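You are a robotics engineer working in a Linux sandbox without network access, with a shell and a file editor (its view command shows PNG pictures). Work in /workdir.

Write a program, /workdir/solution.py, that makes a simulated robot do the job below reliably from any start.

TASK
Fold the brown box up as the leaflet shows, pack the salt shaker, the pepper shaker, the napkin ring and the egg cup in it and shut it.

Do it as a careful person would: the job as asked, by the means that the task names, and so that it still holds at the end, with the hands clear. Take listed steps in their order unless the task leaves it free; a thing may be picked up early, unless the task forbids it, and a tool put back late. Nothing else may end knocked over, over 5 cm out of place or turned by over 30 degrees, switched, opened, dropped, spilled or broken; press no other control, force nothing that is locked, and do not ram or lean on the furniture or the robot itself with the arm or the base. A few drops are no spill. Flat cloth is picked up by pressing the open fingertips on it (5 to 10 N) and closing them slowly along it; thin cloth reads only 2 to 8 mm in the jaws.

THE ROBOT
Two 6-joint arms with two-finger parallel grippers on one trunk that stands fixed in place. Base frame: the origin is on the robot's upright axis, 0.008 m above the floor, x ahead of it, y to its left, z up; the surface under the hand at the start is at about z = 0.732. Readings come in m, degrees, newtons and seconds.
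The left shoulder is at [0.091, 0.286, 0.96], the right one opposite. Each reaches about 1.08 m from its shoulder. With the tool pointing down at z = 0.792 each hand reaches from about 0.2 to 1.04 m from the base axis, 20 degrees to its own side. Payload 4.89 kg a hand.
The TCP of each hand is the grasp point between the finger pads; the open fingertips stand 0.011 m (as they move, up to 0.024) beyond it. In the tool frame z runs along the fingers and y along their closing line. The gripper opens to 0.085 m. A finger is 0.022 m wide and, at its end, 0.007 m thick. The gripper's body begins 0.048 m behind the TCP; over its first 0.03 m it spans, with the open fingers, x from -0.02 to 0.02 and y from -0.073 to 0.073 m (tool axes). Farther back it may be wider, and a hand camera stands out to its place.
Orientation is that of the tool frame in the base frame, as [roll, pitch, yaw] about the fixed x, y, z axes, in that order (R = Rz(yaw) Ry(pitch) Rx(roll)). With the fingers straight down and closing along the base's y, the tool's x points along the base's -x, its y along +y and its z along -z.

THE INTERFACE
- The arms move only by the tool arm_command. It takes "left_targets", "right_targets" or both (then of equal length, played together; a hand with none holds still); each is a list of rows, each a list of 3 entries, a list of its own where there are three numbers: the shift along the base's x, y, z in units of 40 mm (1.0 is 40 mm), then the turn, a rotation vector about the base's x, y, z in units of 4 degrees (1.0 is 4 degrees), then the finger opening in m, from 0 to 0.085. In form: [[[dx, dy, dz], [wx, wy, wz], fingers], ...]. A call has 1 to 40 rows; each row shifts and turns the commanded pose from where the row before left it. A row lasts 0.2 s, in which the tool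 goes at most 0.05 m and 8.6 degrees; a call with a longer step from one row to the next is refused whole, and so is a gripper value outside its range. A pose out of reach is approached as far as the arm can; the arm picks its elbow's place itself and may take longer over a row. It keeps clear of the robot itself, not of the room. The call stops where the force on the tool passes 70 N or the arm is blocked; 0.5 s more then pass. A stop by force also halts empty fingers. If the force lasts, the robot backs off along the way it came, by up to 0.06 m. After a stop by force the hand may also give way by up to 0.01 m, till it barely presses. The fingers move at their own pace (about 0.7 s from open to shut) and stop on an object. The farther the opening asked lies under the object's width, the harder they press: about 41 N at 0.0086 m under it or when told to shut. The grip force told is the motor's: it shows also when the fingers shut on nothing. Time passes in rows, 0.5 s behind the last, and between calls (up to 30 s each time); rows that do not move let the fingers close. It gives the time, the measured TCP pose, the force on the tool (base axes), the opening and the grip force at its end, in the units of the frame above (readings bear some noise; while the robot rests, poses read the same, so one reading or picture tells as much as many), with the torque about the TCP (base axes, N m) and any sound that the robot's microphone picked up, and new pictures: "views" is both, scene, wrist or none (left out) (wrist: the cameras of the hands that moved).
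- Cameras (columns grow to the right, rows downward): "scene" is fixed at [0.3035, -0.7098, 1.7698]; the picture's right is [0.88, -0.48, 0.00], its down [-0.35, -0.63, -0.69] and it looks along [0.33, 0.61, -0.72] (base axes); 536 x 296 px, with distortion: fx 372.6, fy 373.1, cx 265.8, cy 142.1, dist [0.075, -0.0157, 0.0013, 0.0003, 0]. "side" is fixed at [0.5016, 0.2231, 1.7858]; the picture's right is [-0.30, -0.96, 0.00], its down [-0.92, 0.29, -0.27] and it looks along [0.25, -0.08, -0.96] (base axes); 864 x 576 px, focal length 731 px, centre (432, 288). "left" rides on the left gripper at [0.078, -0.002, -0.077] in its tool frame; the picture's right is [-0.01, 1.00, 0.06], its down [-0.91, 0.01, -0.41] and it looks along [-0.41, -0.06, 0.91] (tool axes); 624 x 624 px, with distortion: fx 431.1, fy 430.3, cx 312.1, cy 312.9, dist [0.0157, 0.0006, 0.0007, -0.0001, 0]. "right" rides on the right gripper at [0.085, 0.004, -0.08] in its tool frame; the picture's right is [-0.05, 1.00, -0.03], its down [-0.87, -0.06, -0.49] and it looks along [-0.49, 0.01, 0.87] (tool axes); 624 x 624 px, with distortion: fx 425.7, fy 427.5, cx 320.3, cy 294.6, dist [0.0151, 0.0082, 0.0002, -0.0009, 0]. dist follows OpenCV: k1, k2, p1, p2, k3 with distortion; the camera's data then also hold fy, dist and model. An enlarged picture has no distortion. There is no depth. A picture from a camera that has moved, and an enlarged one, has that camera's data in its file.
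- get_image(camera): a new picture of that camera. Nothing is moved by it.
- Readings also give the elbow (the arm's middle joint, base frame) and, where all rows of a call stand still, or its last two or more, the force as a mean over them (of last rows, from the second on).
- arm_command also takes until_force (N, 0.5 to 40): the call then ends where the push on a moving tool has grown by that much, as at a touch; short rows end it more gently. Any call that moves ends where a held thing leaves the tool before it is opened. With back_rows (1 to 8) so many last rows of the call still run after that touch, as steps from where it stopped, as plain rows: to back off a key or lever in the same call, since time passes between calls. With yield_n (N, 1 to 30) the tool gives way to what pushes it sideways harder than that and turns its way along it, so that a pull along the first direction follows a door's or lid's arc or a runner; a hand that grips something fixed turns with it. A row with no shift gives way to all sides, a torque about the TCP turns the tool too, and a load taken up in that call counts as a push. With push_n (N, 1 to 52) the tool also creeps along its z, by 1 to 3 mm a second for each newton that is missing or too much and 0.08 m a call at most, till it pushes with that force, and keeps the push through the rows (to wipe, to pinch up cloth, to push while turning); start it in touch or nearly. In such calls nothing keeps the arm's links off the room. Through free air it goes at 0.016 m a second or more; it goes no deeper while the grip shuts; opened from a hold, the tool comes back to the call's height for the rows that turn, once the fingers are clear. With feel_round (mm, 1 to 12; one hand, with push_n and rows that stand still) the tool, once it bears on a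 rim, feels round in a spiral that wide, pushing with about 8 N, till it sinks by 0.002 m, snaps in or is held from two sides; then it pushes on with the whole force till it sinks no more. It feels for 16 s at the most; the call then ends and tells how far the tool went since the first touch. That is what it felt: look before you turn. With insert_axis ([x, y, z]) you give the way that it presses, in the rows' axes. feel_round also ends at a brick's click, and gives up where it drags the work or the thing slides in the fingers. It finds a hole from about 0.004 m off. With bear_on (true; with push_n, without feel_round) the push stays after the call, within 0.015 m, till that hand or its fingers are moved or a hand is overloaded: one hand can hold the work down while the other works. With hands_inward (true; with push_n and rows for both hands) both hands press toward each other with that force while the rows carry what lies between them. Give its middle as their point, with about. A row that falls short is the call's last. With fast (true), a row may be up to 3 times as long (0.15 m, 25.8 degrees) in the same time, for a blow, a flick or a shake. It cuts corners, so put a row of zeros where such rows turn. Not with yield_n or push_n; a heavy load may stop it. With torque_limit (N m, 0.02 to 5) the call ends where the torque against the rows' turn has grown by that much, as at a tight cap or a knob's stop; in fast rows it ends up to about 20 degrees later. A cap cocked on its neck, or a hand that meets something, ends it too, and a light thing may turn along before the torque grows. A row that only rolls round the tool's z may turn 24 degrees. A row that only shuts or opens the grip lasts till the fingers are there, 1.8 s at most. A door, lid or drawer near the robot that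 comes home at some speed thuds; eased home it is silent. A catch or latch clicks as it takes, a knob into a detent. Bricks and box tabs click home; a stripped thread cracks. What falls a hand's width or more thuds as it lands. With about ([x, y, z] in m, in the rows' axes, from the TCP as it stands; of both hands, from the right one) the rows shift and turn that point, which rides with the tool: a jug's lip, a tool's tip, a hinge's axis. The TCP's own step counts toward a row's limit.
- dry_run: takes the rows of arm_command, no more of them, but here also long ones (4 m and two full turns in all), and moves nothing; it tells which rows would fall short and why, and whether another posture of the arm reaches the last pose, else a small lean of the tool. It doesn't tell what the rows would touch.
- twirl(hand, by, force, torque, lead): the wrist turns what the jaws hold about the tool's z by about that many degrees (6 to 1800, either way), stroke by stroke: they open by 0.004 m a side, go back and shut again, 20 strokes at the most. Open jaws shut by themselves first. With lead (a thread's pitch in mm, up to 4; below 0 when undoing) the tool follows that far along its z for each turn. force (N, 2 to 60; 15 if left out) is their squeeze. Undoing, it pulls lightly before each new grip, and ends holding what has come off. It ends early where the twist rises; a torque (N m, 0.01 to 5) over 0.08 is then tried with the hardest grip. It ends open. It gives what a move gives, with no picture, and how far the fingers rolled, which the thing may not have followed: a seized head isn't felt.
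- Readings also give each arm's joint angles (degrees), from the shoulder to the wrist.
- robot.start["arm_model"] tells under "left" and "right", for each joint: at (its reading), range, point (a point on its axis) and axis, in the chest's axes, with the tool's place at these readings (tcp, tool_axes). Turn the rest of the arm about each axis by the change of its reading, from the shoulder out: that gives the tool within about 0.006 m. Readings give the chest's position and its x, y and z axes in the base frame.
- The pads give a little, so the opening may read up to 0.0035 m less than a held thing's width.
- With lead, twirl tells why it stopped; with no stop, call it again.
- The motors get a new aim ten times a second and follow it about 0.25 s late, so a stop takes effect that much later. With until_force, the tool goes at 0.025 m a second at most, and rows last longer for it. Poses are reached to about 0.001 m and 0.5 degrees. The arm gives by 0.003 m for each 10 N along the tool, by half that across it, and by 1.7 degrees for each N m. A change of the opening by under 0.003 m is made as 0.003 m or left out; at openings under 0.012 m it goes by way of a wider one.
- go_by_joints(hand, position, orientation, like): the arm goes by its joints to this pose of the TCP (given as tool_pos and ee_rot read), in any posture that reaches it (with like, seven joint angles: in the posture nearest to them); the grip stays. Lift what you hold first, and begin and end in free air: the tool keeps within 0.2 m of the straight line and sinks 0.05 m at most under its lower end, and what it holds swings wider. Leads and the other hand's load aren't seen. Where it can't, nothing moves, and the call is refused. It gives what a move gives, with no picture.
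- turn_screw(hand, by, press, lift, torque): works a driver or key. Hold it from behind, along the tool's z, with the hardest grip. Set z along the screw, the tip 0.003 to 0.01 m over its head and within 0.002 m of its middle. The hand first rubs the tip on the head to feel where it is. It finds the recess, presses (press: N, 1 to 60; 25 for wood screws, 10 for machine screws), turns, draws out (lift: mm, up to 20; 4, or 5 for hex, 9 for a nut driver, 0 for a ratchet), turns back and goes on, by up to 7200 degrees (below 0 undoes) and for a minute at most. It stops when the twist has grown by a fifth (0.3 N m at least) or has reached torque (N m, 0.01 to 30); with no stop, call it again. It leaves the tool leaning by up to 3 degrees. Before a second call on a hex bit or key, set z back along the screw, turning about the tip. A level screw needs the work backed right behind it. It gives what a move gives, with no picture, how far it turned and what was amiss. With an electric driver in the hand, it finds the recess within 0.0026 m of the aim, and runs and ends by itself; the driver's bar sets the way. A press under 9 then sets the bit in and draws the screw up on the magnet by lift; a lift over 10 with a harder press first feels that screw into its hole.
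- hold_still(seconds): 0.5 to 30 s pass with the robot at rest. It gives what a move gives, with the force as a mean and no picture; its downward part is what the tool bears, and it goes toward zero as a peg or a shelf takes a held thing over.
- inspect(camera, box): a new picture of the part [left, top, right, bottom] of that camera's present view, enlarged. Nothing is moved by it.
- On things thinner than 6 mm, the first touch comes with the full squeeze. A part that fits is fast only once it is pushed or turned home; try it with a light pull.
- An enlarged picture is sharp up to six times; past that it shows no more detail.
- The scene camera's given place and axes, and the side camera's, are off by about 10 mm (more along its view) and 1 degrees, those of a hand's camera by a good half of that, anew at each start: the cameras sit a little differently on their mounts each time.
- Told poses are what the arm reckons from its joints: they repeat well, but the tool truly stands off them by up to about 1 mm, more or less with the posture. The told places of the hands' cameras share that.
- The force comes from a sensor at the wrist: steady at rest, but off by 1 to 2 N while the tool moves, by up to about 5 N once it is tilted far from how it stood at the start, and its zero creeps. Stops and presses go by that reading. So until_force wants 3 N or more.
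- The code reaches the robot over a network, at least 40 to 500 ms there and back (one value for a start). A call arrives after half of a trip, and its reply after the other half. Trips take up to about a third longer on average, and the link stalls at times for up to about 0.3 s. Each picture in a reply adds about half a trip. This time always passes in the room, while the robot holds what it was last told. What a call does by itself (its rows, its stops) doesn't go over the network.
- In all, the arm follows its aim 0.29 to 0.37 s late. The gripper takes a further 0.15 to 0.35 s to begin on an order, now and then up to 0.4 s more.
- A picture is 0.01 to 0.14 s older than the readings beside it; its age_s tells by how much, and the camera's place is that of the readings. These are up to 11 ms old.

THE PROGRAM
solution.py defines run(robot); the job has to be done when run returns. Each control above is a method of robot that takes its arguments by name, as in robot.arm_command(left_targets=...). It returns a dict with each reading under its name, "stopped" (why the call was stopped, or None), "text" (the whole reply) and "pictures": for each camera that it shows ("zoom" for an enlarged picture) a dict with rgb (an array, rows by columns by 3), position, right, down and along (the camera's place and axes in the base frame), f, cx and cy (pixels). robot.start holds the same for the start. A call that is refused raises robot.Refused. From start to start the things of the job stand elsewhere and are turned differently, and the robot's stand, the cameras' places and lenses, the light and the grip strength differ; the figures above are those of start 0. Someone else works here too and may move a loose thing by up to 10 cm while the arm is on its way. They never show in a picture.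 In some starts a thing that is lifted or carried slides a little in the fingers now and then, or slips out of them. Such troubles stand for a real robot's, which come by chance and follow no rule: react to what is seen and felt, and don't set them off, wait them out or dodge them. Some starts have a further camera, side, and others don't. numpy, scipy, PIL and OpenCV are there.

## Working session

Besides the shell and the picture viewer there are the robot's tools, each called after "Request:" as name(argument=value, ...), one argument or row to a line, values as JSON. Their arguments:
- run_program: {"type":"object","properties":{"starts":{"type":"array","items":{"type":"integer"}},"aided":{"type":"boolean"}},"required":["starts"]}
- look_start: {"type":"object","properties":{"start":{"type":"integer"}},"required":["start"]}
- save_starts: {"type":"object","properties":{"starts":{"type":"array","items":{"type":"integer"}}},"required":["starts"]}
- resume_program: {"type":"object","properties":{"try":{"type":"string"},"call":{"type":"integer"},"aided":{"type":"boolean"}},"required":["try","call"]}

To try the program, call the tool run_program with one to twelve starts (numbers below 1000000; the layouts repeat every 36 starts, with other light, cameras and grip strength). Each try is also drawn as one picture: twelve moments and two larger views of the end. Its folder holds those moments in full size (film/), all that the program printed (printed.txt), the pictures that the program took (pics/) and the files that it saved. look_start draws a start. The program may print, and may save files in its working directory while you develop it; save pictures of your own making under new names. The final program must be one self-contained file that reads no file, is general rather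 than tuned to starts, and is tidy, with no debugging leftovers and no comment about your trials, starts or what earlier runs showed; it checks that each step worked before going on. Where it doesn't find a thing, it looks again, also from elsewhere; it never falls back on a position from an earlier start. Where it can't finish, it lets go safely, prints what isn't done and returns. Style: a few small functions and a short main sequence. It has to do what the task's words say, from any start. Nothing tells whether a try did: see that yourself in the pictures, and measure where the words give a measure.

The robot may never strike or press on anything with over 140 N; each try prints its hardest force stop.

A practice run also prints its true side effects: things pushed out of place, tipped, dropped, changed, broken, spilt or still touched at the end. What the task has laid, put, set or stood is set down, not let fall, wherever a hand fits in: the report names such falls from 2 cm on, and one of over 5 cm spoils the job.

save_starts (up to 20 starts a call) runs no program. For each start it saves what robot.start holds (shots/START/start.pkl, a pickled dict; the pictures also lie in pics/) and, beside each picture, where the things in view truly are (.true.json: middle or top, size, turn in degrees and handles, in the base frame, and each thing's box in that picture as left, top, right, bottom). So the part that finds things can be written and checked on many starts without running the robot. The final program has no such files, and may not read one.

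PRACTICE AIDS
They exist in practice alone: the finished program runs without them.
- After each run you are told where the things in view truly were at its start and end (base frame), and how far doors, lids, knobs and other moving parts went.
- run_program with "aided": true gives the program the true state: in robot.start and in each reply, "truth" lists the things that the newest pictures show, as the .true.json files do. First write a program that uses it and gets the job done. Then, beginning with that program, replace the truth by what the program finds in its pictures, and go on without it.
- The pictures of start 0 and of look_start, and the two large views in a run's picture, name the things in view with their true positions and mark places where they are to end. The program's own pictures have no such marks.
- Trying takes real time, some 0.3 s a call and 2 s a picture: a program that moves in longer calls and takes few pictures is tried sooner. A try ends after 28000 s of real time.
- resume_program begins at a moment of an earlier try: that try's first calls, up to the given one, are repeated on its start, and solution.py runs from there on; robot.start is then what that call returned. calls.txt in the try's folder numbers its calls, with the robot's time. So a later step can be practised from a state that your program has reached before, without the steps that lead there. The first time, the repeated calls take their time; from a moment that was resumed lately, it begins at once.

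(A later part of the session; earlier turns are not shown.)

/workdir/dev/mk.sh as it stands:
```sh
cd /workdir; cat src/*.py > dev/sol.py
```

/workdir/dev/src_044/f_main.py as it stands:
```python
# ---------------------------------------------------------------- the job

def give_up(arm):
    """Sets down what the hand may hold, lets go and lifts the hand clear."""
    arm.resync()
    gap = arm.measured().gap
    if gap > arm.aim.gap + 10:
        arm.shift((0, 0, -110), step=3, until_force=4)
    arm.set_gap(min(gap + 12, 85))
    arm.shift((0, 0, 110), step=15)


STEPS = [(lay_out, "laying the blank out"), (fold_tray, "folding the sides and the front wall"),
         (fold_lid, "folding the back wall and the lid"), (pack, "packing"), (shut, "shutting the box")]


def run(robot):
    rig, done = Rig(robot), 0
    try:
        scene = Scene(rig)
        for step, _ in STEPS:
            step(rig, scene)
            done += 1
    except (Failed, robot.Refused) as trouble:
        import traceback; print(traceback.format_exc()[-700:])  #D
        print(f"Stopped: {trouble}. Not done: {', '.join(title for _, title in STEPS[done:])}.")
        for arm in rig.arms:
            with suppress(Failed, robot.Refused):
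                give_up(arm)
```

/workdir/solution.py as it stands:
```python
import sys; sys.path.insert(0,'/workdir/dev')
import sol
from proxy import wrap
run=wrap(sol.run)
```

Request:
run_program(
  starts=[12144,11131,190,210,193,189,184,211],
  aided=true,
)

```text
start 12144: the program ran to its end; ended at 871 s after 408 calls; force stops 0; side effects: none; picture: runs/046_start12144/film.png
truly, at the start (base frame, m): brown box middle [0.643, 0.268, 0.734], turned 82.0 degrees; salt shaker middle [0.886, 0.399, 0.752], turned 173.0 degrees; brown box inside top [0.642, 0.269, 0.735], turned 82.0 degrees; pepper shaker middle [0.48, 0.486, 0.752], turned 95.0 degrees; napkin ring middle [0.747, 0.481, 0.747], turned 11.0 degrees; egg cup middle [0.657, 0.507, 0.752], turned -58.0 degrees; brown box right lid wing middle [0.436, 0.406, 0.734], turned to 0.0 degrees (shut 90.0, open 0.0); brown box lid flap middle [0.322, 0.313, 0.734], turned to -0.0 degrees (shut 90.0, open 0.0); brown box lid middle [0.424, 0.299, 0.734], turned to 0.0 degrees (shut 90.0, open 0.0); brown box left side middle [0.627, 0.151, 0.734], turned to 0.0 degrees (shut 90.0, open 0.0); brown box left back ear middle [0.516, 0.167, 0.734], turned to 0.0 degrees (shut 90.0, open 0.0); brown box right back ear middle [0.548, 0.401, 0.734], turned to 0.0 degrees (shut 90.0, open 0.0); brown box back wall middle [0.531, 0.284, 0.734], turned to -0.0 degrees (shut 90.0, open 0.0); brown box left front ear middle [0.739, 0.136, 0.734], turned to -0.0 degrees (shut 90.0, open 0.0); brown box left lid wing middle [0.406, 0.193, 0.734], turned to 0.0 degrees (shut 90.0, open 0.0); brown box front wall middle [0.756, 0.253, 0.734], turned to -0.0 degrees (shut 90.0, open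 0.0)
truly, at the end (base frame, m): brown box middle [0.571, 0.002, 0.734], turned 87.0 degrees; salt shaker middle [0.587, -0.029, 0.755], turned 158.0 degrees; brown box inside top [0.569, 0.002, 0.735], turned 87.0 degrees; pepper shaker middle [0.595, 0.036, 0.755], turned 135.0 degrees; napkin ring middle [0.526, -0.032, 0.75], turned 48.0 degrees; egg cup middle [0.532, 0.04, 0.755], turned -39.0 degrees; brown box left lid wing middle [0.562, -0.083, 0.764], turned to 95.6 degrees (shut 90.0, open 0.0); brown box right lid wing middle [0.571, 0.087, 0.765], turned to 96.5 degrees (shut 90.0, open 0.0); brown box left side middle [0.566, -0.09, 0.76], turned to 89.5 degrees (shut 90.0, open 0.0); brown box right side middle [0.575, 0.093, 0.76], turned to 90.2 degrees (shut 90.0, open 0.0); brown box right back ear middle [0.49, 0.068, 0.76], turned to 89.5 degrees (shut 90.0, open 0.0); brown box lid middle [0.563, 0.002, 0.785], turned to 93.5 degrees (shut 90.0, open 0.0); brown box left back ear middle [0.484, -0.056, 0.761], turned to 89.6 degrees (shut 90.0, open 0.0); brown box left front ear middle [0.651, -0.065, 0.761], turned to 89.6 degrees (shut 90.0, open 0.0); brown box back wall middle [0.483, 0.006, 0.76], turned to 87.7 degrees (shut 90.0, open 0.0); brown box wall top middle [0.654, -0.002, 0.787], turned to 79.5 degrees (shut 90.0, open 0.0)
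truly, parts that move: brown box right lid wing turns from 90 (shut) to 0 (open) degrees: 0 at the start, 0 to 162.1 on the way, 96.5 at the end; brown box lid flap turns from 90 (shut) to 0 (open) degrees: -0 at the start, -0 to 101.2 on the way, 86.3 at the end; brown box lid turns from 90 (shut) to 0 (open) degrees: 0 at the start, -2 to 93.5 on the way, 93.5 at the end; brown box left side turns from 90 (shut) to 0 (open) degrees: 0 at the start, 0 to 149.6 on the way, 89.5 at the end; brown box left back ear turns from 90 (shut) to 0 (open) degrees: 0 at the start, -39.8 to 147.6 on the way, 89.6 at the end; brown box right back ear turns from 90 (shut) to 0 (open) degrees: 0 at the start, -39.5 to 147.5 on the way, 89.5 at the end; brown box back wall turns from 90 (shut) to 0 (open) degrees: -0 at the start, -0.6 to 90.5 on the way, 87.7 at the end; brown box left front ear turns from 90 (shut) to 0 (open) degrees: -0 at the start, -39.9 to 144.8 on the way, 89.6 at the end

start 11131: the program ran to its end; ended at 834 s after 407 calls; force stops 0; side effects: none; picture: runs/046_start11131/film.png
truly, at the start (base frame, m): brown box middle [0.784, -0.114, 0.741], turned 159.0 degrees; salt shaker middle [0.598, 0.16, 0.758], turned 77.0 degrees; brown box inside top [0.784, -0.115, 0.742], turned 159.0 degrees; pepper shaker middle [0.787, 0.12, 0.758], turned -67.0 degrees; napkin ring middle [0.738, 0.335, 0.753], turned 117.0 degrees; egg cup middle [0.782, 0.286, 0.759], turned 126.0 degrees; brown box right back ear middle [0.634, -0.177, 0.741], turned to 0.0 degrees (shut 90.0, open 0.0); brown box right lid wing middle [0.604, -0.286, 0.741], turned to 0.0 degrees (shut 90.0, open 0.0); brown box right side middle [0.674, -0.072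, 0.741], turned to 0.0 degrees (shut 90.0, open 0.0); brown box right front ear middle [0.714, 0.033, 0.741], turned to -0.0 degrees (shut 90.0, open 0.0); brown box back wall middle [0.744, -0.22, 0.741], turned to -0.0 degrees (shut 90.0, open 0.0); brown box lid middle [0.706, -0.321, 0.741], turned to 0.0 degrees (shut 90.0, open 0.0); brown box lid flap middle [0.67, -0.418, 0.741], turned to 0.0 degrees (shut 90.0, open 0.0); brown box inner wall middle [0.845, 0.048, 0.741], turned to -0.0 degrees (shut 90.0, open 0.0); brown box wall top middle [0.835, 0.02, 0.741], turned to -0.0 degrees (shut 90.0, open 0.0)
truly, at the end (base frame, m): brown box middle [0.553, -0.039, 0.741], turned 87.0 degrees; salt shaker middle [0.573, -0.072, 0.761], turned 112.0 degrees; brown box inside top [0.552, -0.039, 0.742], turned 87.0 degrees; pepper shaker middle [0.578, -0.004, 0.761], turned -29.0 degrees; napkin ring middle [0.505, -0.081, 0.756], turned -173.0 degrees; egg cup middle [0.515, 0.0, 0.762], turned 166.0 degrees; brown box left lid wing middle [0.545, -0.123, 0.772], turned to 96.6 degrees (shut 90.0, open 0.0); brown box right lid wing middle [0.554, 0.046, 0.772], turned to 95.4 degrees (shut 90.0, open 0.0); brown box left side middle [0.549, -0.131, 0.767], turned to 89.4 degrees (shut 90.0, open 0.0); brown box right side middle [0.558, 0.052, 0.767], turned to 90.2 degrees (shut 90.0, open 0.0); brown box lid middle [0.546, -0.038, 0.793], turned to 93.1 degrees (shut 90.0, open 0.0); brown box right back ear middle [0.473, 0.027, 0.767], turned to 89.5 degrees (shut 90.0, open 0.0); brown box left back ear middle [0.467, -0.097, 0.768], turned to 89.6 degrees (shut 90.0, open 0.0); brown box left front ear middle [0.633, -0.105, 0.768], turned to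 89.6 degrees (shut 90.0, open 0.0); brown box wall top middle [0.637, -0.043, 0.794], turned to 79.0 degrees (shut 90.0, open 0.0); brown box back wall middle [0.466, -0.034, 0.767], turned to 87.7 degrees (shut 90.0, open 0.0)
truly, parts that move: brown box right back ear turns from 90 (shut) to 0 (open) degrees: 0 at the start, -37.9 to 147.6 on the way, 89.5 at the end; brown box right lid wing turns from 90 (shut) to 0 (open) degrees: 0 at the start, 0 to 161 on the way, 95.4 at the end; brown box right side turns from 90 (shut) to 0 (open) degrees: 0 at the start, 0 to 149.1 on the way, 90.2 at the end; brown box right front ear turns from 90 (shut) to 0 (open) degrees: -0 at the start, -38 to 144.5 on the way, 89.6 at the end; brown box back wall turns from 90 (shut) to 0 (open) degrees: -0 at the start, -1.7 to 90.5 on the way, 87.7 at the end; brown box lid turns from 90 (shut) to 0 (open) degrees: 0 at the start, -1.6 to 93.1 on the way, 93.1 at the end; brown box lid flap turns from 90 (shut) to 0 (open) degrees: 0 at the start, 0 to 100.7 on the way, 86.7 at the end; brown box inner wall turns from 90 (shut) to 0 (open) degrees: -0 at the start, -0 to 123.4 on the way, 100.1 at the end

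start 190: the program ran to its end; ended at 815 s after 389 calls; force stops 0; side effects: none; picture: runs/046_start190/film.png
truly, at the start (base frame, m): brown box middle [0.663, 0.088, 0.738], turned 66.0 degrees; salt shaker middle [0.807, 0.335, 0.758], turned -12.0 degrees; brown box inside top [0.661, 0.089, 0.74], turned 66.0 degrees; pepper shaker middle [1.06, 0.265, 0.758], turned -127.0 degrees; napkin ring middle [0.75, 0.354, 0.751], turned 154.0 degrees; egg cup middle [0.629, 0.345, 0.756], turned 65.0 degrees; brown box right lid wing middle [0.501, 0.278, 0.738], turned to 0.0 degrees (shut 90.0, open 0.0); brown box lid flap middle [0.366, 0.221, 0.738], turned to -0.0 degrees (shut 90.0, open 0.0); brown box lid middle [0.46, 0.178, 0.738], turned to -0.0 degrees (shut 90.0, open 0.0); brown box right back ear middle [0.608, 0.242, 0.738], turned to 0.0 degrees (shut 90.0, open 0.0); brown box left side middle [0.615, -0.02, 0.738], turned to 0.0 degrees (shut 90.0, open 0.0); brown box left back ear middle [0.512, 0.026, 0.738], turned to 0.0 degrees (shut 90.0, open 0.0); brown box back wall middle [0.559, 0.135, 0.738], turned to -0.0 degrees (shut 90.0, open 0.0); brown box left front ear middle [0.717, -0.065, 0.738], turned to -0.0 degrees (shut 90.0, open 0.0); brown box left lid wing middle [0.414, 0.082, 0.738], turned to 0.0 degrees (shut 90.0, open 0.0); brown box right side middle [0.711, 0.196, 0.738], turned to -0.0 degrees (shut 90.0, open 0.0)
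truly, at the end (base frame, m): brown box middle [0.573, 0.013, 0.738], turned 87.0 degrees; salt shaker middle [0.592, -0.023, 0.761], turned 28.0 degrees; brown box inside top [0.571, 0.013, 0.74], turned 87.0 degrees; pepper shaker middle [0.538, 0.05, 0.761], turned 57.0 degrees; napkin ring middle [0.596, 0.048, 0.754], turned 114.0 degrees; egg cup middle [0.532, -0.021, 0.759], turned 66.0 degrees; brown box left lid wing middle [0.564, -0.072, 0.77], turned to 96.0 degrees (shut 90.0, open 0.0); brown box right lid wing middle [0.574, 0.098, 0.77], turned to 95.5 degrees (shut 90.0, open 0.0); brown box left side middle [0.568, -0.079, 0.765], turned to 89.4 degrees (shut 90.0, open 0.0); brown box right side middle [0.579, 0.104, 0.765], turned to 90.1 degrees (shut 90.0, open 0.0); brown box right back ear middle [0.493, 0.079, 0.765], turned to 89.5 degrees (shut 90.0, open 0.0); brown box lid middle [0.566, 0.013, 0.791], turned to 92.8 degrees (shut 90.0, open 0.0); brown box left back ear middle [0.486, -0.045, 0.765], turned to 89.5 degrees (shut 90.0, open 0.0); brown box left front ear middle [0.653, -0.055, 0.765], turned to 89.6 degrees (shut 90.0, open 0.0); brown box back wall middle [0.486, 0.018, 0.765], turned to 87.7 degrees (shut 90.0, open 0.0); brown box wall top middle [0.657, 0.008, 0.792], turned to 84.5 degrees (shut 90.0, open 0.0)
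truly, parts that move: brown box right lid wing turns from 90 (shut) to 0 (open) degrees: 0 at the start, 0 to 160.5 on the way, 95.5 at the end; brown box lid flap turns from 90 (shut) to 0 (open) degrees: -0 at the start, -0 to 102.9 on the way, 86.9 at the end; brown box lid turns from 90 (shut) to 0 (open) degrees: -0 at the start, -1.8 to 92.8 on the way, 92.8 at the end; brown box right back ear turns from 90 (shut) to 0 (open) degrees: 0 at the start, -38.2 to 148.2 on the way, 89.5 at the end; brown box left side turns from 90 (shut) to 0 (open) degrees: 0 at the start, 0 to 149.4 on the way, 89.4 at the end; brown box left back ear turns from 90 (shut) to 0 (open) degrees: 0 at the start, -38.9 to 146.1 on the way, 89.5 at the end; brown box back wall turns from 90 (shut) to 0 (open) degrees: -0 at the start, -1 to 90.5 on the way, 87.7 at the end; brown box left front ear turns from 90 (shut) to 0 (open) degrees: -0 at the start, -38.9 to 144.8 on the way, 89.6 at the end

start 210: the program ran to its end; ended at 893 s after 398 calls; force stops 0; side effects: none; picture: runs/046_start210/film.png
truly, at the start (base frame, m): brown box middle [0.8, -0.104, 0.74], turned 165.0 degrees; salt shaker middle [0.939, 0.167, 0.76], turned -116.0 degrees; brown box inside top [0.799, -0.105, 0.742], turned 165.0 degrees; pepper shaker middle [0.866, 0.284, 0.76], turned -157.0 degrees; napkin ring middle [1.041, 0.118, 0.753], turned 62.0 degrees; egg cup middle [0.68, 0.21, 0.76], turned -93.0 degrees; brown box right back ear middle [0.657, -0.183, 0.74], turned to 0.0 degrees (shut 90.0, open 0.0); brown box right lid wing middle [0.639, -0.294, 0.74], turned to 0.0 degrees (shut 90.0, open 0.0); brown box right side middle [0.685, -0.074, 0.74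], turned to 0.0 degrees (shut 90.0, open 0.0); brown box back wall middle [0.771, -0.213, 0.74], turned to -0.0 degrees (shut 90.0, open 0.0); brown box lid middle [0.744, -0.318, 0.74], turned to 0.0 degrees (shut 90.0, open 0.0); brown box right front ear middle [0.714, 0.035, 0.74], turned to -0.0 degrees (shut 90.0, open 0.0); brown box lid flap middle [0.718, -0.418, 0.74], turned to 0.0 degrees (shut 90.0, open 0.0)
truly, at the end (base frame, m): brown box middle [0.58, -0.034, 0.74], turned 87.0 degrees; salt shaker middle [0.6, -0.068, 0.763], turned -121.0 degrees; brown box inside top [0.579, -0.034, 0.742], turned 87.0 degrees; pepper shaker middle [0.544, 0.003, 0.763], turned -127.0 degrees; napkin ring middle [0.531, -0.076, 0.756], turned -48.0 degrees; egg cup middle [0.6, 0.0, 0.763], turned -94.0 degrees; brown box left lid wing middle [0.572, -0.119, 0.772], turned to 96.3 degrees (shut 90.0, open 0.0); brown box right lid wing middle [0.581, 0.051, 0.771], turned to 95.4 degrees (shut 90.0, open 0.0); brown box left side middle [0.576, -0.126, 0.767], turned to 89.4 degrees (shut 90.0, open 0.0); brown box right side middle [0.585, 0.057, 0.767], turned to 90.0 degrees (shut 90.0, open 0.0); brown box lid middle [0.573, -0.034, 0.792], turned to 93.3 degrees (shut 90.0, open 0.0); brown box right back ear middle [0.5, 0.032, 0.767], turned to 89.5 degrees (shut 90.0, open 0.0); brown box left back ear middle [0.494, -0.092, 0.767], turned to 89.6 degrees (shut 90.0, open 0.0); brown box wall top middle [0.664, -0.039, 0.794], turned to 78.7 degrees (shut 90.0, open 0.0); brown box left front ear middle [0.66, -0.101, 0.767], turned to 89.6 degrees (shut 90.0, open 0.0); brown box back wall middle [0.493, -0.03, 0.767], turned to 87.7 degrees (shut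 90.0, open 0.0)
truly, parts that move: brown box right back ear turns from 90 (shut) to 0 (open) degrees: 0 at the start, -40.2 to 147.6 on the way, 89.5 at the end; brown box right lid wing turns from 90 (shut) to 0 (open) degrees: 0 at the start, 0 to 160 on the way, 95.4 at the end; brown box right side turns from 90 (shut) to 0 (open) degrees: 0 at the start, 0 to 149.7 on the way, 90 at the end; brown box back wall turns from 90 (shut) to 0 (open) degrees: -0 at the start, -1.3 to 90.5 on the way, 87.7 at the end; brown box lid turns from 90 (shut) to 0 (open) degrees: 0 at the start, -1.7 to 93.3 on the way, 93.3 at the end; brown box right front ear turns from 90 (shut) to 0 (open) degrees: -0 at the start, -40.2 to 144.2 on the way, 89.6 at the end; brown box lid flap turns from 90 (shut) to 0 (open) degrees: 0 at the start, 0 to 101.9 on the way, 86.5 at the end; brown box inner wall turns from 90 (shut) to 0 (open) degrees: -0 at the start, -0 to 124.4 on the way, 100.4 at the end

start 193: the program ran to its end; ended at 896 s after 398 calls; force stops 0; side effects: none; picture: runs/046_start193/film.png
truly, at the start (base frame, m): brown box middle [0.786, 0.041, 0.734], turned 158.0 degrees; salt shaker middle [0.996, 0.148, 0.752], turned 99.0 degrees; brown box inside top [0.786, 0.039, 0.736], turned 158.0 degrees; pepper shaker middle [0.973, 0.218, 0.752], turned 127.0 degrees; napkin ring middle [0.854, 0.272, 0.747], turned 132.0 degrees; egg cup middle [0.707, 0.286, 0.752], turned -170.0 degrees; brown box right lid wing middle [0.603, -0.128, 0.734], turned to 0.0 degrees (shut 90.0, open 0.0); brown box right back ear middle [0.635, -0.02, 0.734], turned to 0.0 degrees (shut 90.0, open 0.0); brown box lid middle [0.704, -0.165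, 0.734], turned to 0.0 degrees (shut 90.0, open 0.0); brown box back wall middle [0.744, -0.064, 0.734], turned to -0.0 degrees (shut 90.0, open 0.0); brown box right side middle [0.677, 0.085, 0.734], turned to 0.0 degrees (shut 90.0, open 0.0); brown box lid flap middle [0.665, -0.261, 0.734], turned to 0.0 degrees (shut 90.0, open 0.0); brown box left lid wing middle [0.802, -0.208, 0.734], turned to 0.0 degrees (shut 90.0, open 0.0); brown box left back ear middle [0.854, -0.108, 0.734], turned to 0.0 degrees (shut 90.0, open 0.0); brown box right front ear middle [0.719, 0.189, 0.734], turned to -0.0 degrees (shut 90.0, open 0.0)
truly, at the end (base frame, m): brown box middle [0.582, -0.025, 0.734], turned 87.0 degrees; salt shaker middle [0.602, -0.058, 0.755], turned 85.0 degrees; brown box inside top [0.581, -0.025, 0.736], turned 87.0 degrees; pepper shaker middle [0.606, 0.009, 0.755], turned 140.0 degrees; napkin ring middle [0.543, 0.013, 0.75], turned 177.0 degrees; egg cup middle [0.541, -0.057, 0.755], turned -140.0 degrees; brown box left lid wing middle [0.574, -0.11, 0.766], turned to 95.9 degrees (shut 90.0, open 0.0); brown box right lid wing middle [0.583, 0.06, 0.766], turned to 95.7 degrees (shut 90.0, open 0.0); brown box left side middle [0.578, -0.117, 0.761], turned to 89.4 degrees (shut 90.0, open 0.0); brown box right side middle [0.587, 0.067, 0.761], turned to 89.5 degrees (shut 90.0, open 0.0); brown box lid middle [0.575, -0.025, 0.787], turned to 92.8 degrees (shut 90.0, open 0.0); brown box right back ear middle [0.502, 0.041, 0.761], turned to 89.5 degrees (shut 90.0, open 0.0); brown box left back ear middle [0.496, -0.083, 0.761], turned to 89.6 degrees (shut 90.0, open 0.0); brown box back wall middle [0.495, -0.021, 0.761], turned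 to 87.7 degrees (shut 90.0, open 0.0); brown box wall top middle [0.666, -0.029, 0.788], turned to 82.0 degrees (shut 90.0, open 0.0); brown box left front ear middle [0.662, -0.092, 0.761], turned to 89.6 degrees (shut 90.0, open 0.0)
truly, parts that move: brown box right lid wing turns from 90 (shut) to 0 (open) degrees: 0 at the start, 0 to 160.9 on the way, 95.7 at the end; brown box right back ear turns from 90 (shut) to 0 (open) degrees: 0 at the start, -29.2 to 147.8 on the way, 89.5 at the end; brown box lid turns from 90 (shut) to 0 (open) degrees: 0 at the start, -1.9 to 92.8 on the way, 92.8 at the end; brown box back wall turns from 90 (shut) to 0 (open) degrees: -0 at the start, -1 to 90.5 on the way, 87.7 at the end; brown box right side turns from 90 (shut) to 0 (open) degrees: 0 at the start, 0 to 147.2 on the way, 89.5 at the end; brown box lid flap turns from 90 (shut) to 0 (open) degrees: 0 at the start, 0 to 100 on the way, 87 at the end; brown box left lid wing turns from 90 (shut) to 0 (open) degrees: 0 at the start, 0 to 161.5 on the way, 95.9 at the end; brown box left back ear turns from 90 (shut) to 0 (open) degrees: 0 at the start, -33.6 to 145.4 on the way, 89.6 at the end

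start 189: the program ran to its end; ended at 725 s after 356 calls; force stops 0; side effects: none; picture: runs/046_start189/film.png
truly, at the start (base frame, m): brown box middle [0.61, 0.053, 0.748], turned 149.0 degrees; salt shaker middle [0.474, 0.343, 0.767], turned -99.0 degrees; brown box inside top [0.609, 0.052, 0.75], turned 149.0 degrees; pepper shaker middle [0.706, 0.452, 0.767], turned 112.0 degrees; napkin ring middle [0.592, 0.304, 0.761], turned 31.0 degrees; egg cup middle [0.665, 0.333, 0.768], turned 60.0 degrees; brown box back wall middle [0.551, -0.044, 0.748], turned to -0.0 degrees (shut 90.0, open 0.0); brown box lid middle [0.496, -0.137, 0.748], turned to 0.0 degrees (shut 90.0, open 0.0); brown box left back ear middle [0.653, -0.104, 0.748], turned to 0.0 degrees (shut 90.0, open 0.0); brown box left lid wing middle [0.586, -0.195, 0.748], turned to 0.0 degrees (shut 90.0, open 0.0); brown box right back ear middle [0.45, 0.017, 0.748], turned to 0.0 degrees (shut 90.0, open 0.0); brown box right lid wing middle [0.402, -0.084, 0.748], turned to 0.0 degrees (shut 90.0, open 0.0); brown box left side middle [0.711, -0.008, 0.748], turned to 0.0 degrees (shut 90.0, open 0.0); brown box right side middle [0.508, 0.114, 0.748], turned to 0.0 degrees (shut 90.0, open 0.0); brown box lid flap middle [0.442, -0.225, 0.748], turned to 0.0 degrees (shut 90.0, open 0.0); brown box front wall middle [0.668, 0.15, 0.748], turned to -0.0 degrees (shut 90.0, open 0.0)
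truly, at the end (base frame, m): brown box middle [0.537, 0.003, 0.748], turned 87.0 degrees; salt shaker middle [0.557, -0.033, 0.77], turned -59.0 degrees; brown box inside top [0.535, 0.004, 0.75], turned 87.0 degrees; pepper shaker middle [0.5, 0.04, 0.77], turned 132.0 degrees; napkin ring middle [0.719, 0.235, 0.766], turned 58.0 degrees; egg cup middle [0.665, 0.333, 0.768], turned 60.0 degrees; box leaflet middle [0.897, -0.022, 0.88], turned -96.0 degrees; label printer plug middle [1.092, 0.207, 0.992], turned 87.0 degrees; brown box wall top middle [0.62, -0.001, 0.802], turned to 78.9 degrees (shut 90.0, open 0.0); brown box right front ear middle [0.623, 0.061, 0.775], turned to 89.6 degrees (shut 90.0, open 0.0); brown box left front ear middle [0.617, -0.063, 0.776], turned to 89.6 degrees (shut 90.0, open 0.0); brown box front wall middle [0.624, -0.001, 0.775], turned to 89.6 degrees (shut 90.0, open 0.0); brown box inner wall middle [0.617, -0.001, 0.777], turned to 100.2 degrees (shut 90.0, open 0.0); brown box right side middle [0.542, 0.095, 0.775], turned to 90.0 degrees (shut 90.0, open 0.0); brown box left side middle [0.532, -0.089, 0.775], turned to 88.7 degrees (shut 90.0, open 0.0); label printer cord middle [1.118, -0.239, 0.912]
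truly, parts that move: brown box back wall turns from 90 (shut) to 0 (open) degrees: -0 at the start, -1.2 to 86.3 on the way, 25 at the end; brown box lid turns from 90 (shut) to 0 (open) degrees: 0 at the start, -1.1 to 2.5 on the way, -1.1 at the end; brown box left back ear turns from 90 (shut) to 0 (open) degrees: 0 at the start, -40.3 to 148 on the way, 86.7 at the end; brown box left lid wing turns from 90 (shut) to 0 (open) degrees: 0 at the start, 0 to 161.9 on the way, 96.8 at the end; brown box right back ear turns from 90 (shut) to 0 (open) degrees: 0 at the start, -42.2 to 145.9 on the way, 85.8 at the end; brown box right lid wing turns from 90 (shut) to 0 (open) degrees: 0 at the start, 0 to 160.3 on the way, 95.8 at the end; brown box left side turns from 90 (shut) to 0 (open) degrees: 0 at the start, 0 to 149.7 on the way, 88.7 at the end; brown box right side turns from 90 (shut) to 0 (open) degrees: 0 at the start, 0 to 150.2 on the way, 90 at the end
 "/workdir/dev/proxy.py", line 33, in call
    s.note(r,name,kw); return r
    ~~~~~~^^^^^^^^^^^
  File "/workdir/dev/proxy.py", line 18, in note
    v=np.array([*np.array(t['centre'])*1000,t['yaw'],t['tilt']]).round().astype(int)
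                                            ~^^^^^^^
KeyError: 'yaw'

start 184: the program ran to its end; ended at 947 s after 421 calls; force stops 0; side effects: none; picture: runs/046_start184/film.png
truly, at the start (base frame, m): brown box middle [0.668, 0.071, 0.74], turned 90.0 degrees; salt shaker middle [0.599, 0.45, 0.759], turned 166.0 degrees; brown box inside top [0.666, 0.071, 0.741], turned 90.0 degrees; pepper shaker middle [0.599, 0.343, 0.759], turned -15.0 degrees; napkin ring middle [0.729, 0.277, 0.752], turned -40.0 degrees; egg cup middle [0.785, 0.341, 0.758], turned 59.0 degrees; brown box back wall middle [0.554, 0.071, 0.74], turned to -0.0 degrees (shut 90.0, open 0.0); brown box left back ear middle [0.555, -0.047, 0.74], turned to 0.0 degrees (shut 90.0, open 0.0); brown box left side middle [0.667, -0.047, 0.74], turned to 0.0 degrees (shut 90.0, open 0.0); brown box lid middle [0.446, 0.072, 0.74], turned to 0.0 degrees (shut 90.0, open 0.0); brown box left lid wing middle [0.443, -0.036, 0.74], turned to 0.0 degrees (shut 90.0, open 0.0); brown box right back ear middle [0.556, 0.189, 0.74], turned to 0.0 degrees (shut 90.0, open 0.0); brown box right lid wing middle [0.443, 0.179, 0.74], turned to 0.0 degrees (shut 90.0, open 0.0); brown box right side middle [0.668, 0.189, 0.74], turned to 0.0 degrees (shut 90.0, open 0.0); brown box lid flap middle [0.343, 0.072, 0.74], turned to 0.0 degrees (shut 90.0, open 0.0); brown box front wall middle [0.781, 0.071, 0.74], turned to -0.0 degrees (shut 90.0, open 0.0)
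truly, at the end (base frame, m): brown box middle [0.574, 0.005, 0.74], turned 87.0 degrees; salt shaker middle [0.594, -0.032, 0.762], turned 126.0 degrees; brown box inside top [0.572, 0.005, 0.741], turned 87.0 degrees; pepper shaker middle [0.537, 0.041, 0.762], turned 4.0 degrees; napkin ring middle [0.597, 0.037, 0.755], turned -89.0 degrees; egg cup middle [0.534, -0.029, 0.761], turned 59.0 degrees; brown box left lid wing middle [0.565, -0.08, 0.77], turned to 96.2 degrees (shut 90.0, open 0.0); brown box left side middle [0.569, -0.087, 0.767], turned to 89.5 degrees (shut 90.0, open 0.0); brown box right lid wing middle [0.574, 0.09, 0.77], turned to 96.2 degrees (shut 90.0, open 0.0); brown box right side middle [0.578, 0.096, 0.767], turned to 90.3 degrees (shut 90.0, open 0.0); brown box lid middle [0.567, 0.005, 0.791], turned to 93.7 degrees (shut 90.0, open 0.0); brown box left back ear middle [0.487, -0.053, 0.767], turned to 89.6 degrees (shut 90.0, open 0.0); brown box right back ear middle [0.494, 0.071, 0.766], turned to 89.5 degrees (shut 90.0, open 0.0); brown box wall top middle [0.657, 0.0, 0.793], turned to 83.3 degrees (shut 90.0, open 0.0); brown box left front ear middle [0.654, -0.062, 0.767], turned to 89.6 degrees (shut 90.0, open 0.0); brown box back wall middle [0.486, 0.009, 0.767], turned to 87.7 degrees (shut 90.0, open 0.0)
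truly, parts that move: brown box back wall turns from 90 (shut) to 0 (open) degrees: -0 at the start, -1.3 to 90.5 on the way, 87.7 at the end; brown box left back ear turns from 90 (shut) to 0 (open) degrees: 0 at the start, -46.1 to 145.7 on the way, 89.6 at the end; brown box left side turns from 90 (shut) to 0 (open) degrees: 0 at the start, 0 to 151.2 on the way, 89.5 at the end; brown box lid turns from 90 (shut) to 0 (open) degrees: 0 at the start, -1.8 to 93.7 on the way, 93.7 at the end; brown box left lid wing turns from 90 (shut) to 0 (open) degrees: 0 at the start, 0 to 161.8 on the way, 96.2 at the end; brown box right back ear turns from 90 (shut) to 0 (open) degrees: 0 at the start, -30.5 to 146.5 on the way, 89.5 at the end; brown box right lid wing turns from 90 (shut) to 0 (open) degrees: 0 at the start, 0 to 161.6 on the way, 96.2 at the end; brown box right side turns from 90 (shut) to 0 (open) degrees: 0 at the start, 0 to 147.4 on the way, 90.3 at the end

start 211: the program ran to its end; ended at 893 s after 399 calls; force stops 0; side effects: none; picture: runs/046_start211/film.png
truly, at the start (base frame, m): brown box middle [0.708, 0.079, 0.748], turned 160.0 degrees; salt shaker middle [0.967, 0.287, 0.766], turned 8.0 degrees; brown box inside top [0.707, 0.078, 0.749], turned 160.0 degrees; pepper shaker middle [0.764, 0.305, 0.766], turned 172.0 degrees; napkin ring middle [0.794, 0.424, 0.761], turned 111.0 degrees; egg cup middle [0.846, 0.263, 0.766], turned -39.0 degrees; brown box right lid wing middle [0.53, -0.095, 0.748], turned to 0.0 degrees (shut 90.0, open 0.0); brown box lid middle [0.632, -0.129, 0.748], turned to 0.0 degrees (shut 90.0, open 0.0); brown box right back ear middle [0.558, 0.014, 0.748], turned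 to 0.0 degrees (shut 90.0, open 0.0); brown box back wall middle [0.669, -0.027, 0.748], turned to -0.0 degrees (shut 90.0, open 0.0); brown box lid flap middle [0.597, -0.226, 0.748], turned to 0.0 degrees (shut 90.0, open 0.0); brown box left lid wing middle [0.732, -0.169, 0.748], turned to 0.0 degrees (shut 90.0, open 0.0); brown box right side middle [0.597, 0.12, 0.748], turned to 0.0 degrees (shut 90.0, open 0.0); brown box left back ear middle [0.78, -0.067, 0.748], turned to 0.0 degrees (shut 90.0, open 0.0); brown box right front ear middle [0.635, 0.225, 0.748], turned to -0.0 degrees (shut 90.0, open 0.0); brown box left side middle [0.819, 0.039, 0.748], turned to 0.0 degrees (shut 90.0, open 0.0)
truly, at the end (base frame, m): brown box middle [0.567, 0.005, 0.748], turned 87.0 degrees; salt shaker middle [0.588, 0.039, 0.769], turned 34.0 degrees; brown box inside top [0.565, 0.005, 0.749], turned 87.0 degrees; pepper shaker middle [0.588, -0.031, 0.769], turned -147.0 degrees; napkin ring middle [0.526, -0.029, 0.764], turned -134.0 degrees; egg cup middle [0.529, 0.043, 0.769], turned -36.0 degrees; brown box left lid wing middle [0.559, -0.08, 0.78], turned to 94.7 degrees (shut 90.0, open 0.0); brown box right lid wing middle [0.567, 0.09, 0.78], turned to 96.0 degrees (shut 90.0, open 0.0); brown box left side middle [0.563, -0.087, 0.774], turned to 89.3 degrees (shut 90.0, open 0.0); brown box right side middle [0.571, 0.096, 0.774], turned to 90.1 degrees (shut 90.0, open 0.0); brown box lid middle [0.56, 0.005, 0.8], turned to 92.7 degrees (shut 90.0, open 0.0); brown box right back ear middle [0.487, 0.071, 0.774], turned to 89.5 degrees (shut 90.0, open 0.0); brown box left back ear middle [0.481, -0.054, 0.775], turned to 89.6 degrees (shut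 90.0, open 0.0); brown box back wall middle [0.48, 0.009, 0.774], turned to 87.7 degrees (shut 90.0, open 0.0); brown box left front ear middle [0.648, -0.061, 0.775], turned to 89.6 degrees (shut 90.0, open 0.0); brown box wall top middle [0.651, 0.001, 0.801], turned to 80.1 degrees (shut 90.0, open 0.0)
truly, parts that move: brown box right lid wing turns from 90 (shut) to 0 (open) degrees: 0 at the start, 0 to 161.4 on the way, 96 at the end; brown box lid turns from 90 (shut) to 0 (open) degrees: 0 at the start, -1.2 to 92.7 on the way, 92.7 at the end; brown box right back ear turns from 90 (shut) to 0 (open) degrees: 0 at the start, -27.9 to 146.9 on the way, 89.5 at the end; brown box back wall turns from 90 (shut) to 0 (open) degrees: -0 at the start, -1 to 90.5 on the way, 87.7 at the end; brown box lid flap turns from 90 (shut) to 0 (open) degrees: 0 at the start, 0 to 101.2 on the way, 87 at the end; brown box left lid wing turns from 90 (shut) to 0 (open) degrees: 0 at the start, 0 to 159.6 on the way, 94.7 at the end; brown box right side turns from 90 (shut) to 0 (open) degrees: 0 at the start, 0 to 146.9 on the way, 90.1 at the end; brown box left back ear turns from 90 (shut) to 0 (open) degrees: 0 at the start, -36.5 to 145.9 on the way, 89.6 at the end
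```

```bash
cd /workdir && ls && cat dev/final.sh && wc -l src/*.py && ls -d */ | head -50
```

```text
dev
pics
runs
shots
solution.py
src
start0
cd /workdir; cat src/*.py | grep -v '#D$' > solution.py; sh dev/mk.sh
awk 'length>120{print "long", FNR}' solution.py; grep -n "print(" solution.py; python -m pyflakes solution.py 2>/dev/null; python -c "import ast;ast.parse(open('solution.py').read())"; wc -l solution.py
  192 src/a_core.py
  216 src/b_vision.py
  223 src/c_place.py
  304 src/d_fold.py
  259 src/e_pack.py
   30 src/f_main.py
 1224 total
dev/
pics/
runs/
shots/
src/
start0/
```

```bash
cd /workdir && cat src/a_core.py src/f_main.py
```

```text
"""Folds a mailer box from its flat blank, packs four table things in it and shuts it.

Lengths are in mm, angles in degrees and forces in N. The box's frame lies on the table under the
middle of its floor, with x toward its front wall.
"""
import re
from collections import Counter, namedtuple
from contextlib import suppress

import cv2
import numpy as np
from scipy import ndimage
from scipy.optimize import least_squares
from scipy.spatial.transform import Rotation

# The blank: card thickness, creases of the floor, and lengths of the panels from their creases.
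CARD = 3.2
FLOOR_X, FLOOR_Y, EAR_X, WING_Y = 86.6, 91.5, 83.2, 87
WALL, WALL_TOP, LID, WING, FLAP = 53.1, 6.7, 163, 45, 44.4
HALF_OUTLINE = [(196.5, 33), (199, 34), (199, 67), (196.5, 68), (196.5, 87), (146.4, 90), (139.7, 90), (139.7, 93),
                (141.8, 94.5), (141.8, 133), (121.8, 143), (83.2, 143), (83.2, 144.8), (-83.2, 144.8), (-83.2, 143),
                (-121.8, 143), (-141.8, 133), (-141.8, 94.5), (-139.6, 93), (-139.6, 87), (-144.6, 87), (-146.6, 96),
                (-152.6, 105), (-161.6, 114), (-174.6, 123), (-194.6, 132), (-278.6, 132), (-296.6, 87), (-302.6, 87),
                (-302.6, 83), (-347, 72)]
BLANK = [np.array([(x, y, 2.7) for x, y in HALF_OUTLINE] + [(x, -y, 2.7) for x, y in HALF_OUTLINE[::-1]])]
RIM = [(-83.2, 92.8), (88.2, 92.8), (88.2, -92.8), (-83.2, -92.8)]
TRAY = [np.array([(*corner, 0.5) for corner in RIM])] + [
    np.array([(*a, 0.5), (*b, 0.5), (*b, 55), (*a, 55)]) for a, b in zip(RIM, RIM[1:] + RIM[:1])]
BEHIND_TRAY = [np.array([(-80, 80, 0), (-365, 80, 0), (-365, -80, 0), (-80, -80, 0)], float)]

Pose = namedtuple("Pose", "tip axes gap")  # middle of the fingertips, tool axes, jaw opening


class Failed(Exception):
    """A step did not work and could not be put right."""


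# ---------------------------------------------------------------- geometry

def vec(*values):
    return np.array(values, float)


def unit(angle):
    return vec(np.cos(np.radians(angle)), np.sin(np.radians(angle)))


def turn(axis, angle):
    return Rotation.from_euler(axis, angle, degrees=True).as_matrix()


def hand(camera, lean=0, toward=0):
    """Tool axes with the fingers down, the camera on one heading and the wrist leant toward another."""
    return turn("z", toward) @ turn("y", lean) @ turn("z", camera - toward) @ np.diag([1.0, -1, -1])


def tip_length(gap):
    """How far the fingertips stand beyond the TCP at this opening."""
    return np.sqrt(57.5 ** 2 - (gap / 2 - 5.7) ** 2) - 33


class Frame:
    """A level frame, given in the robot's base frame."""

    def __init__(self, x=0, y=0, z=0, yaw=0):
        self.origin, self.yaw, self.axes = vec(x, y, z), yaw, turn("z", yaw)

    def out(self, points):
        return np.asarray(points, float) @ self.axes.T + self.origin

    def into(self, points):
        return (points - self.origin) @ self.axes

    def child(self, x, y, yaw=0):
        return Frame(*self.out((x, y, 0)), self.yaw + yaw)

    def pose(self, tip, axes, gap):
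        return Pose(self.out(tip), self.axes @ axes, gap)


# ---------------------------------------------------------------- arms

class Rig:
    """The robot with its newest readings."""

    def __init__(self, robot):
        self.robot, self.state, self.clicked = robot, robot.start, False
        self.left, self.right = self.arms = Arm(self, "left", 1), Arm(self, "right", -1)

    def other(self, arm):
        return self.right if arm is self.left else self.left

    def move(self, paths, step=40, **options):
        """Plays equally long lists of poses, one for each arm; returns whether until_force ended the move."""
        rows, legs = {arm: [] for arm in paths}, []
        for leg, goals in enumerate(zip(*paths.values())):
            count = max(arm.rows_needed(goal, step) for arm, goal in zip(paths, goals))
            legs += [leg] * count
            for arm, goal in zip(paths, goals):
                rows[arm] += arm.rows_to(goal, count)
        for first in range(0, len(legs), 40):
            self.state = self.robot.arm_command(
                **{arm.name + "_targets": rows[arm][first:first + 40] for arm in paths}, **options)
            self.clicked |= "click" in self.state["text"]
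            stopped = self.state["stopped"]
            if not stopped:
                continue
            for arm in paths:
                arm.resync()
            if "left the tool" in stopped:
                row = re.search(r"row (\d+)", stopped)
                leg = legs[:first + (int(row[1]) if row else 40)][-1]
                return self.move({arm: path[leg:] for arm, path in paths.items()}, step, **options)
            if "until_force" not in options:
                raise Failed("a hand ran into something")
            return True
        if "out of reach" in self.state["text"] and any(
                np.linalg.norm(arm.measured().tip - arm.aim.tip) > 8 for arm in paths):
            raise Failed("a hand does not reach where it has to go")
        return False

    def wait(self, seconds):
        self.state = self.robot.hold_still(seconds=seconds)


class Arm:
    """One arm with its commanded pose and what is known of its camera."""

    def __init__(self, rig, name, side):
        self.rig, self.name, self.side = rig, name, side
        self.shoulder = vec(60, 420 * side, 960)
        self.aim = self.measured()
        self.mount_error = np.zeros(7)  # shift, turn and focal scale, in the camera's axes
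        self.table_colour, self.card_red = None, None

    def measured(self):
        state = self.rig.state
        axes = turn("xyz", state[self.name + "_ee_rot"])
        gap = float(np.clip(state[self.name + "_width"] * 1000, 0, 85))
        return Pose(vec(*state[self.name + "_tool_pos"]) * 1000 + axes[:, 2] * tip_length(gap), axes, gap)

    def force(self):
        return vec(*self.rig.state[self.name + "_force"])

    def resync(self):
        """Takes the measured pose as the commanded one, as the robot does after a stop."""
        tip, axes, gap = self.measured()
        self.aim = Pose(tip + axes[:, 2] * (tip_length(self.aim.gap) - tip_length(gap)), axes, self.aim.gap)

    def rows_needed(self, goal, step):
        angle = np.degrees(Rotation.from_matrix(goal.axes @ self.aim.axes.T).magnitude())
        way = np.linalg.norm(goal.tip - self.aim.tip)
        return int(max(way / step, angle / 8, abs(goal.gap - self.aim.gap) / 25) - 1e-6) + 1

    def rows_to(self, goal, count):
        """Rows that take the fingertips straight to the goal, which becomes the commanded pose."""
        start, self.aim = self.aim, goal
        spin = Rotation.from_matrix(goal.axes @ start.axes.T).as_rotvec()
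        along = Rotation.from_rotvec(np.linspace(0, spin, count + 1)).apply(start.axes[:, 2])
        lengths = tip_length(np.linspace(start.gap, goal.gap, count + 1))
        tcp = np.linspace(start.tip, goal.tip, count + 1) - along * lengths[:, None]
        return [[(shift / 40).tolist(), (np.degrees(spin) / count / 4).tolist(), float(goal.gap) / 1000]
                for shift in np.diff(tcp, axis=0)]

    def go(self, *poses, **options):
        return self.rig.move({self: poses}, **options)

    def shift(self, by, **options):
        return self.go(self.aim._replace(tip=self.aim.tip + by), **options)

    def set_gap(self, gap):
        self.go(*[self.aim._replace(gap=gap)] * 3)
        return self.measured().gap

    def look(self):
        return View(self, self.rig.robot.get_image(camera=self.name)["pictures"][self.name])

    def wrist(self, tip, axes):
        """Where the forearm ends for these fingertip places, and how far that is from the shoulder."""
        centre = tip - 262 * axes[:, 2] - self.shoulder
        heading = (np.arctan2(centre[..., 1], centre[..., 0])
                   + self.side * np.arcsin(134 / np.hypot(centre[..., 0], centre[..., 1])))
        across = np.stack([-np.sin(heading), np.cos(heading), 0 * heading], -1)
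        ahead = np.cross(axes[:, 2], across)
        end = centre + self.side * 134 * across - 100 * ahead / np.linalg.norm(ahead, axis=-1, keepdims=True)
        return end + self.shoulder, np.linalg.norm(end, axis=-1)


def raised(pose, by):
    return pose._replace(tip=pose.tip + (0, 0, by))


# ---------------------------------------------------------------- the job

def give_up(rig):
    """Sets down what the hands may hold, lets go and lifts them clear."""
    for arm in rig.arms:
        arm.resync()
        gap = arm.measured().gap
        with suppress(Failed):
            if gap > arm.aim.gap + 10:
                arm.shift((0, 0, -110), step=3, until_force=4)
            arm.set_gap(min(gap + 12, 85))
    rig.move({arm: [raised(arm.aim, 150)] for arm in rig.arms}, step=15)


STEPS = [(lay_out, "laying the blank out"), (fold_tray, "folding the sides and the front wall"),
         (fold_lid, "folding the back wall and the lid"), (pack, "packing"), (shut, "shutting the box")]


def run(robot):
    rig, done = Rig(robot), 0
    try:
        scene = Scene(rig)
        for step, _ in STEPS:
            step(rig, scene)
            done += 1
    except (Failed, robot.Refused) as trouble:
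        import traceback; print(traceback.format_exc()[-700:])  #D
        print(f"Stopped: {trouble}. Not done: {', '.join(title for _, title in STEPS[done:])}.")
        with suppress(Failed, robot.Refused):
            give_up(rig)
```

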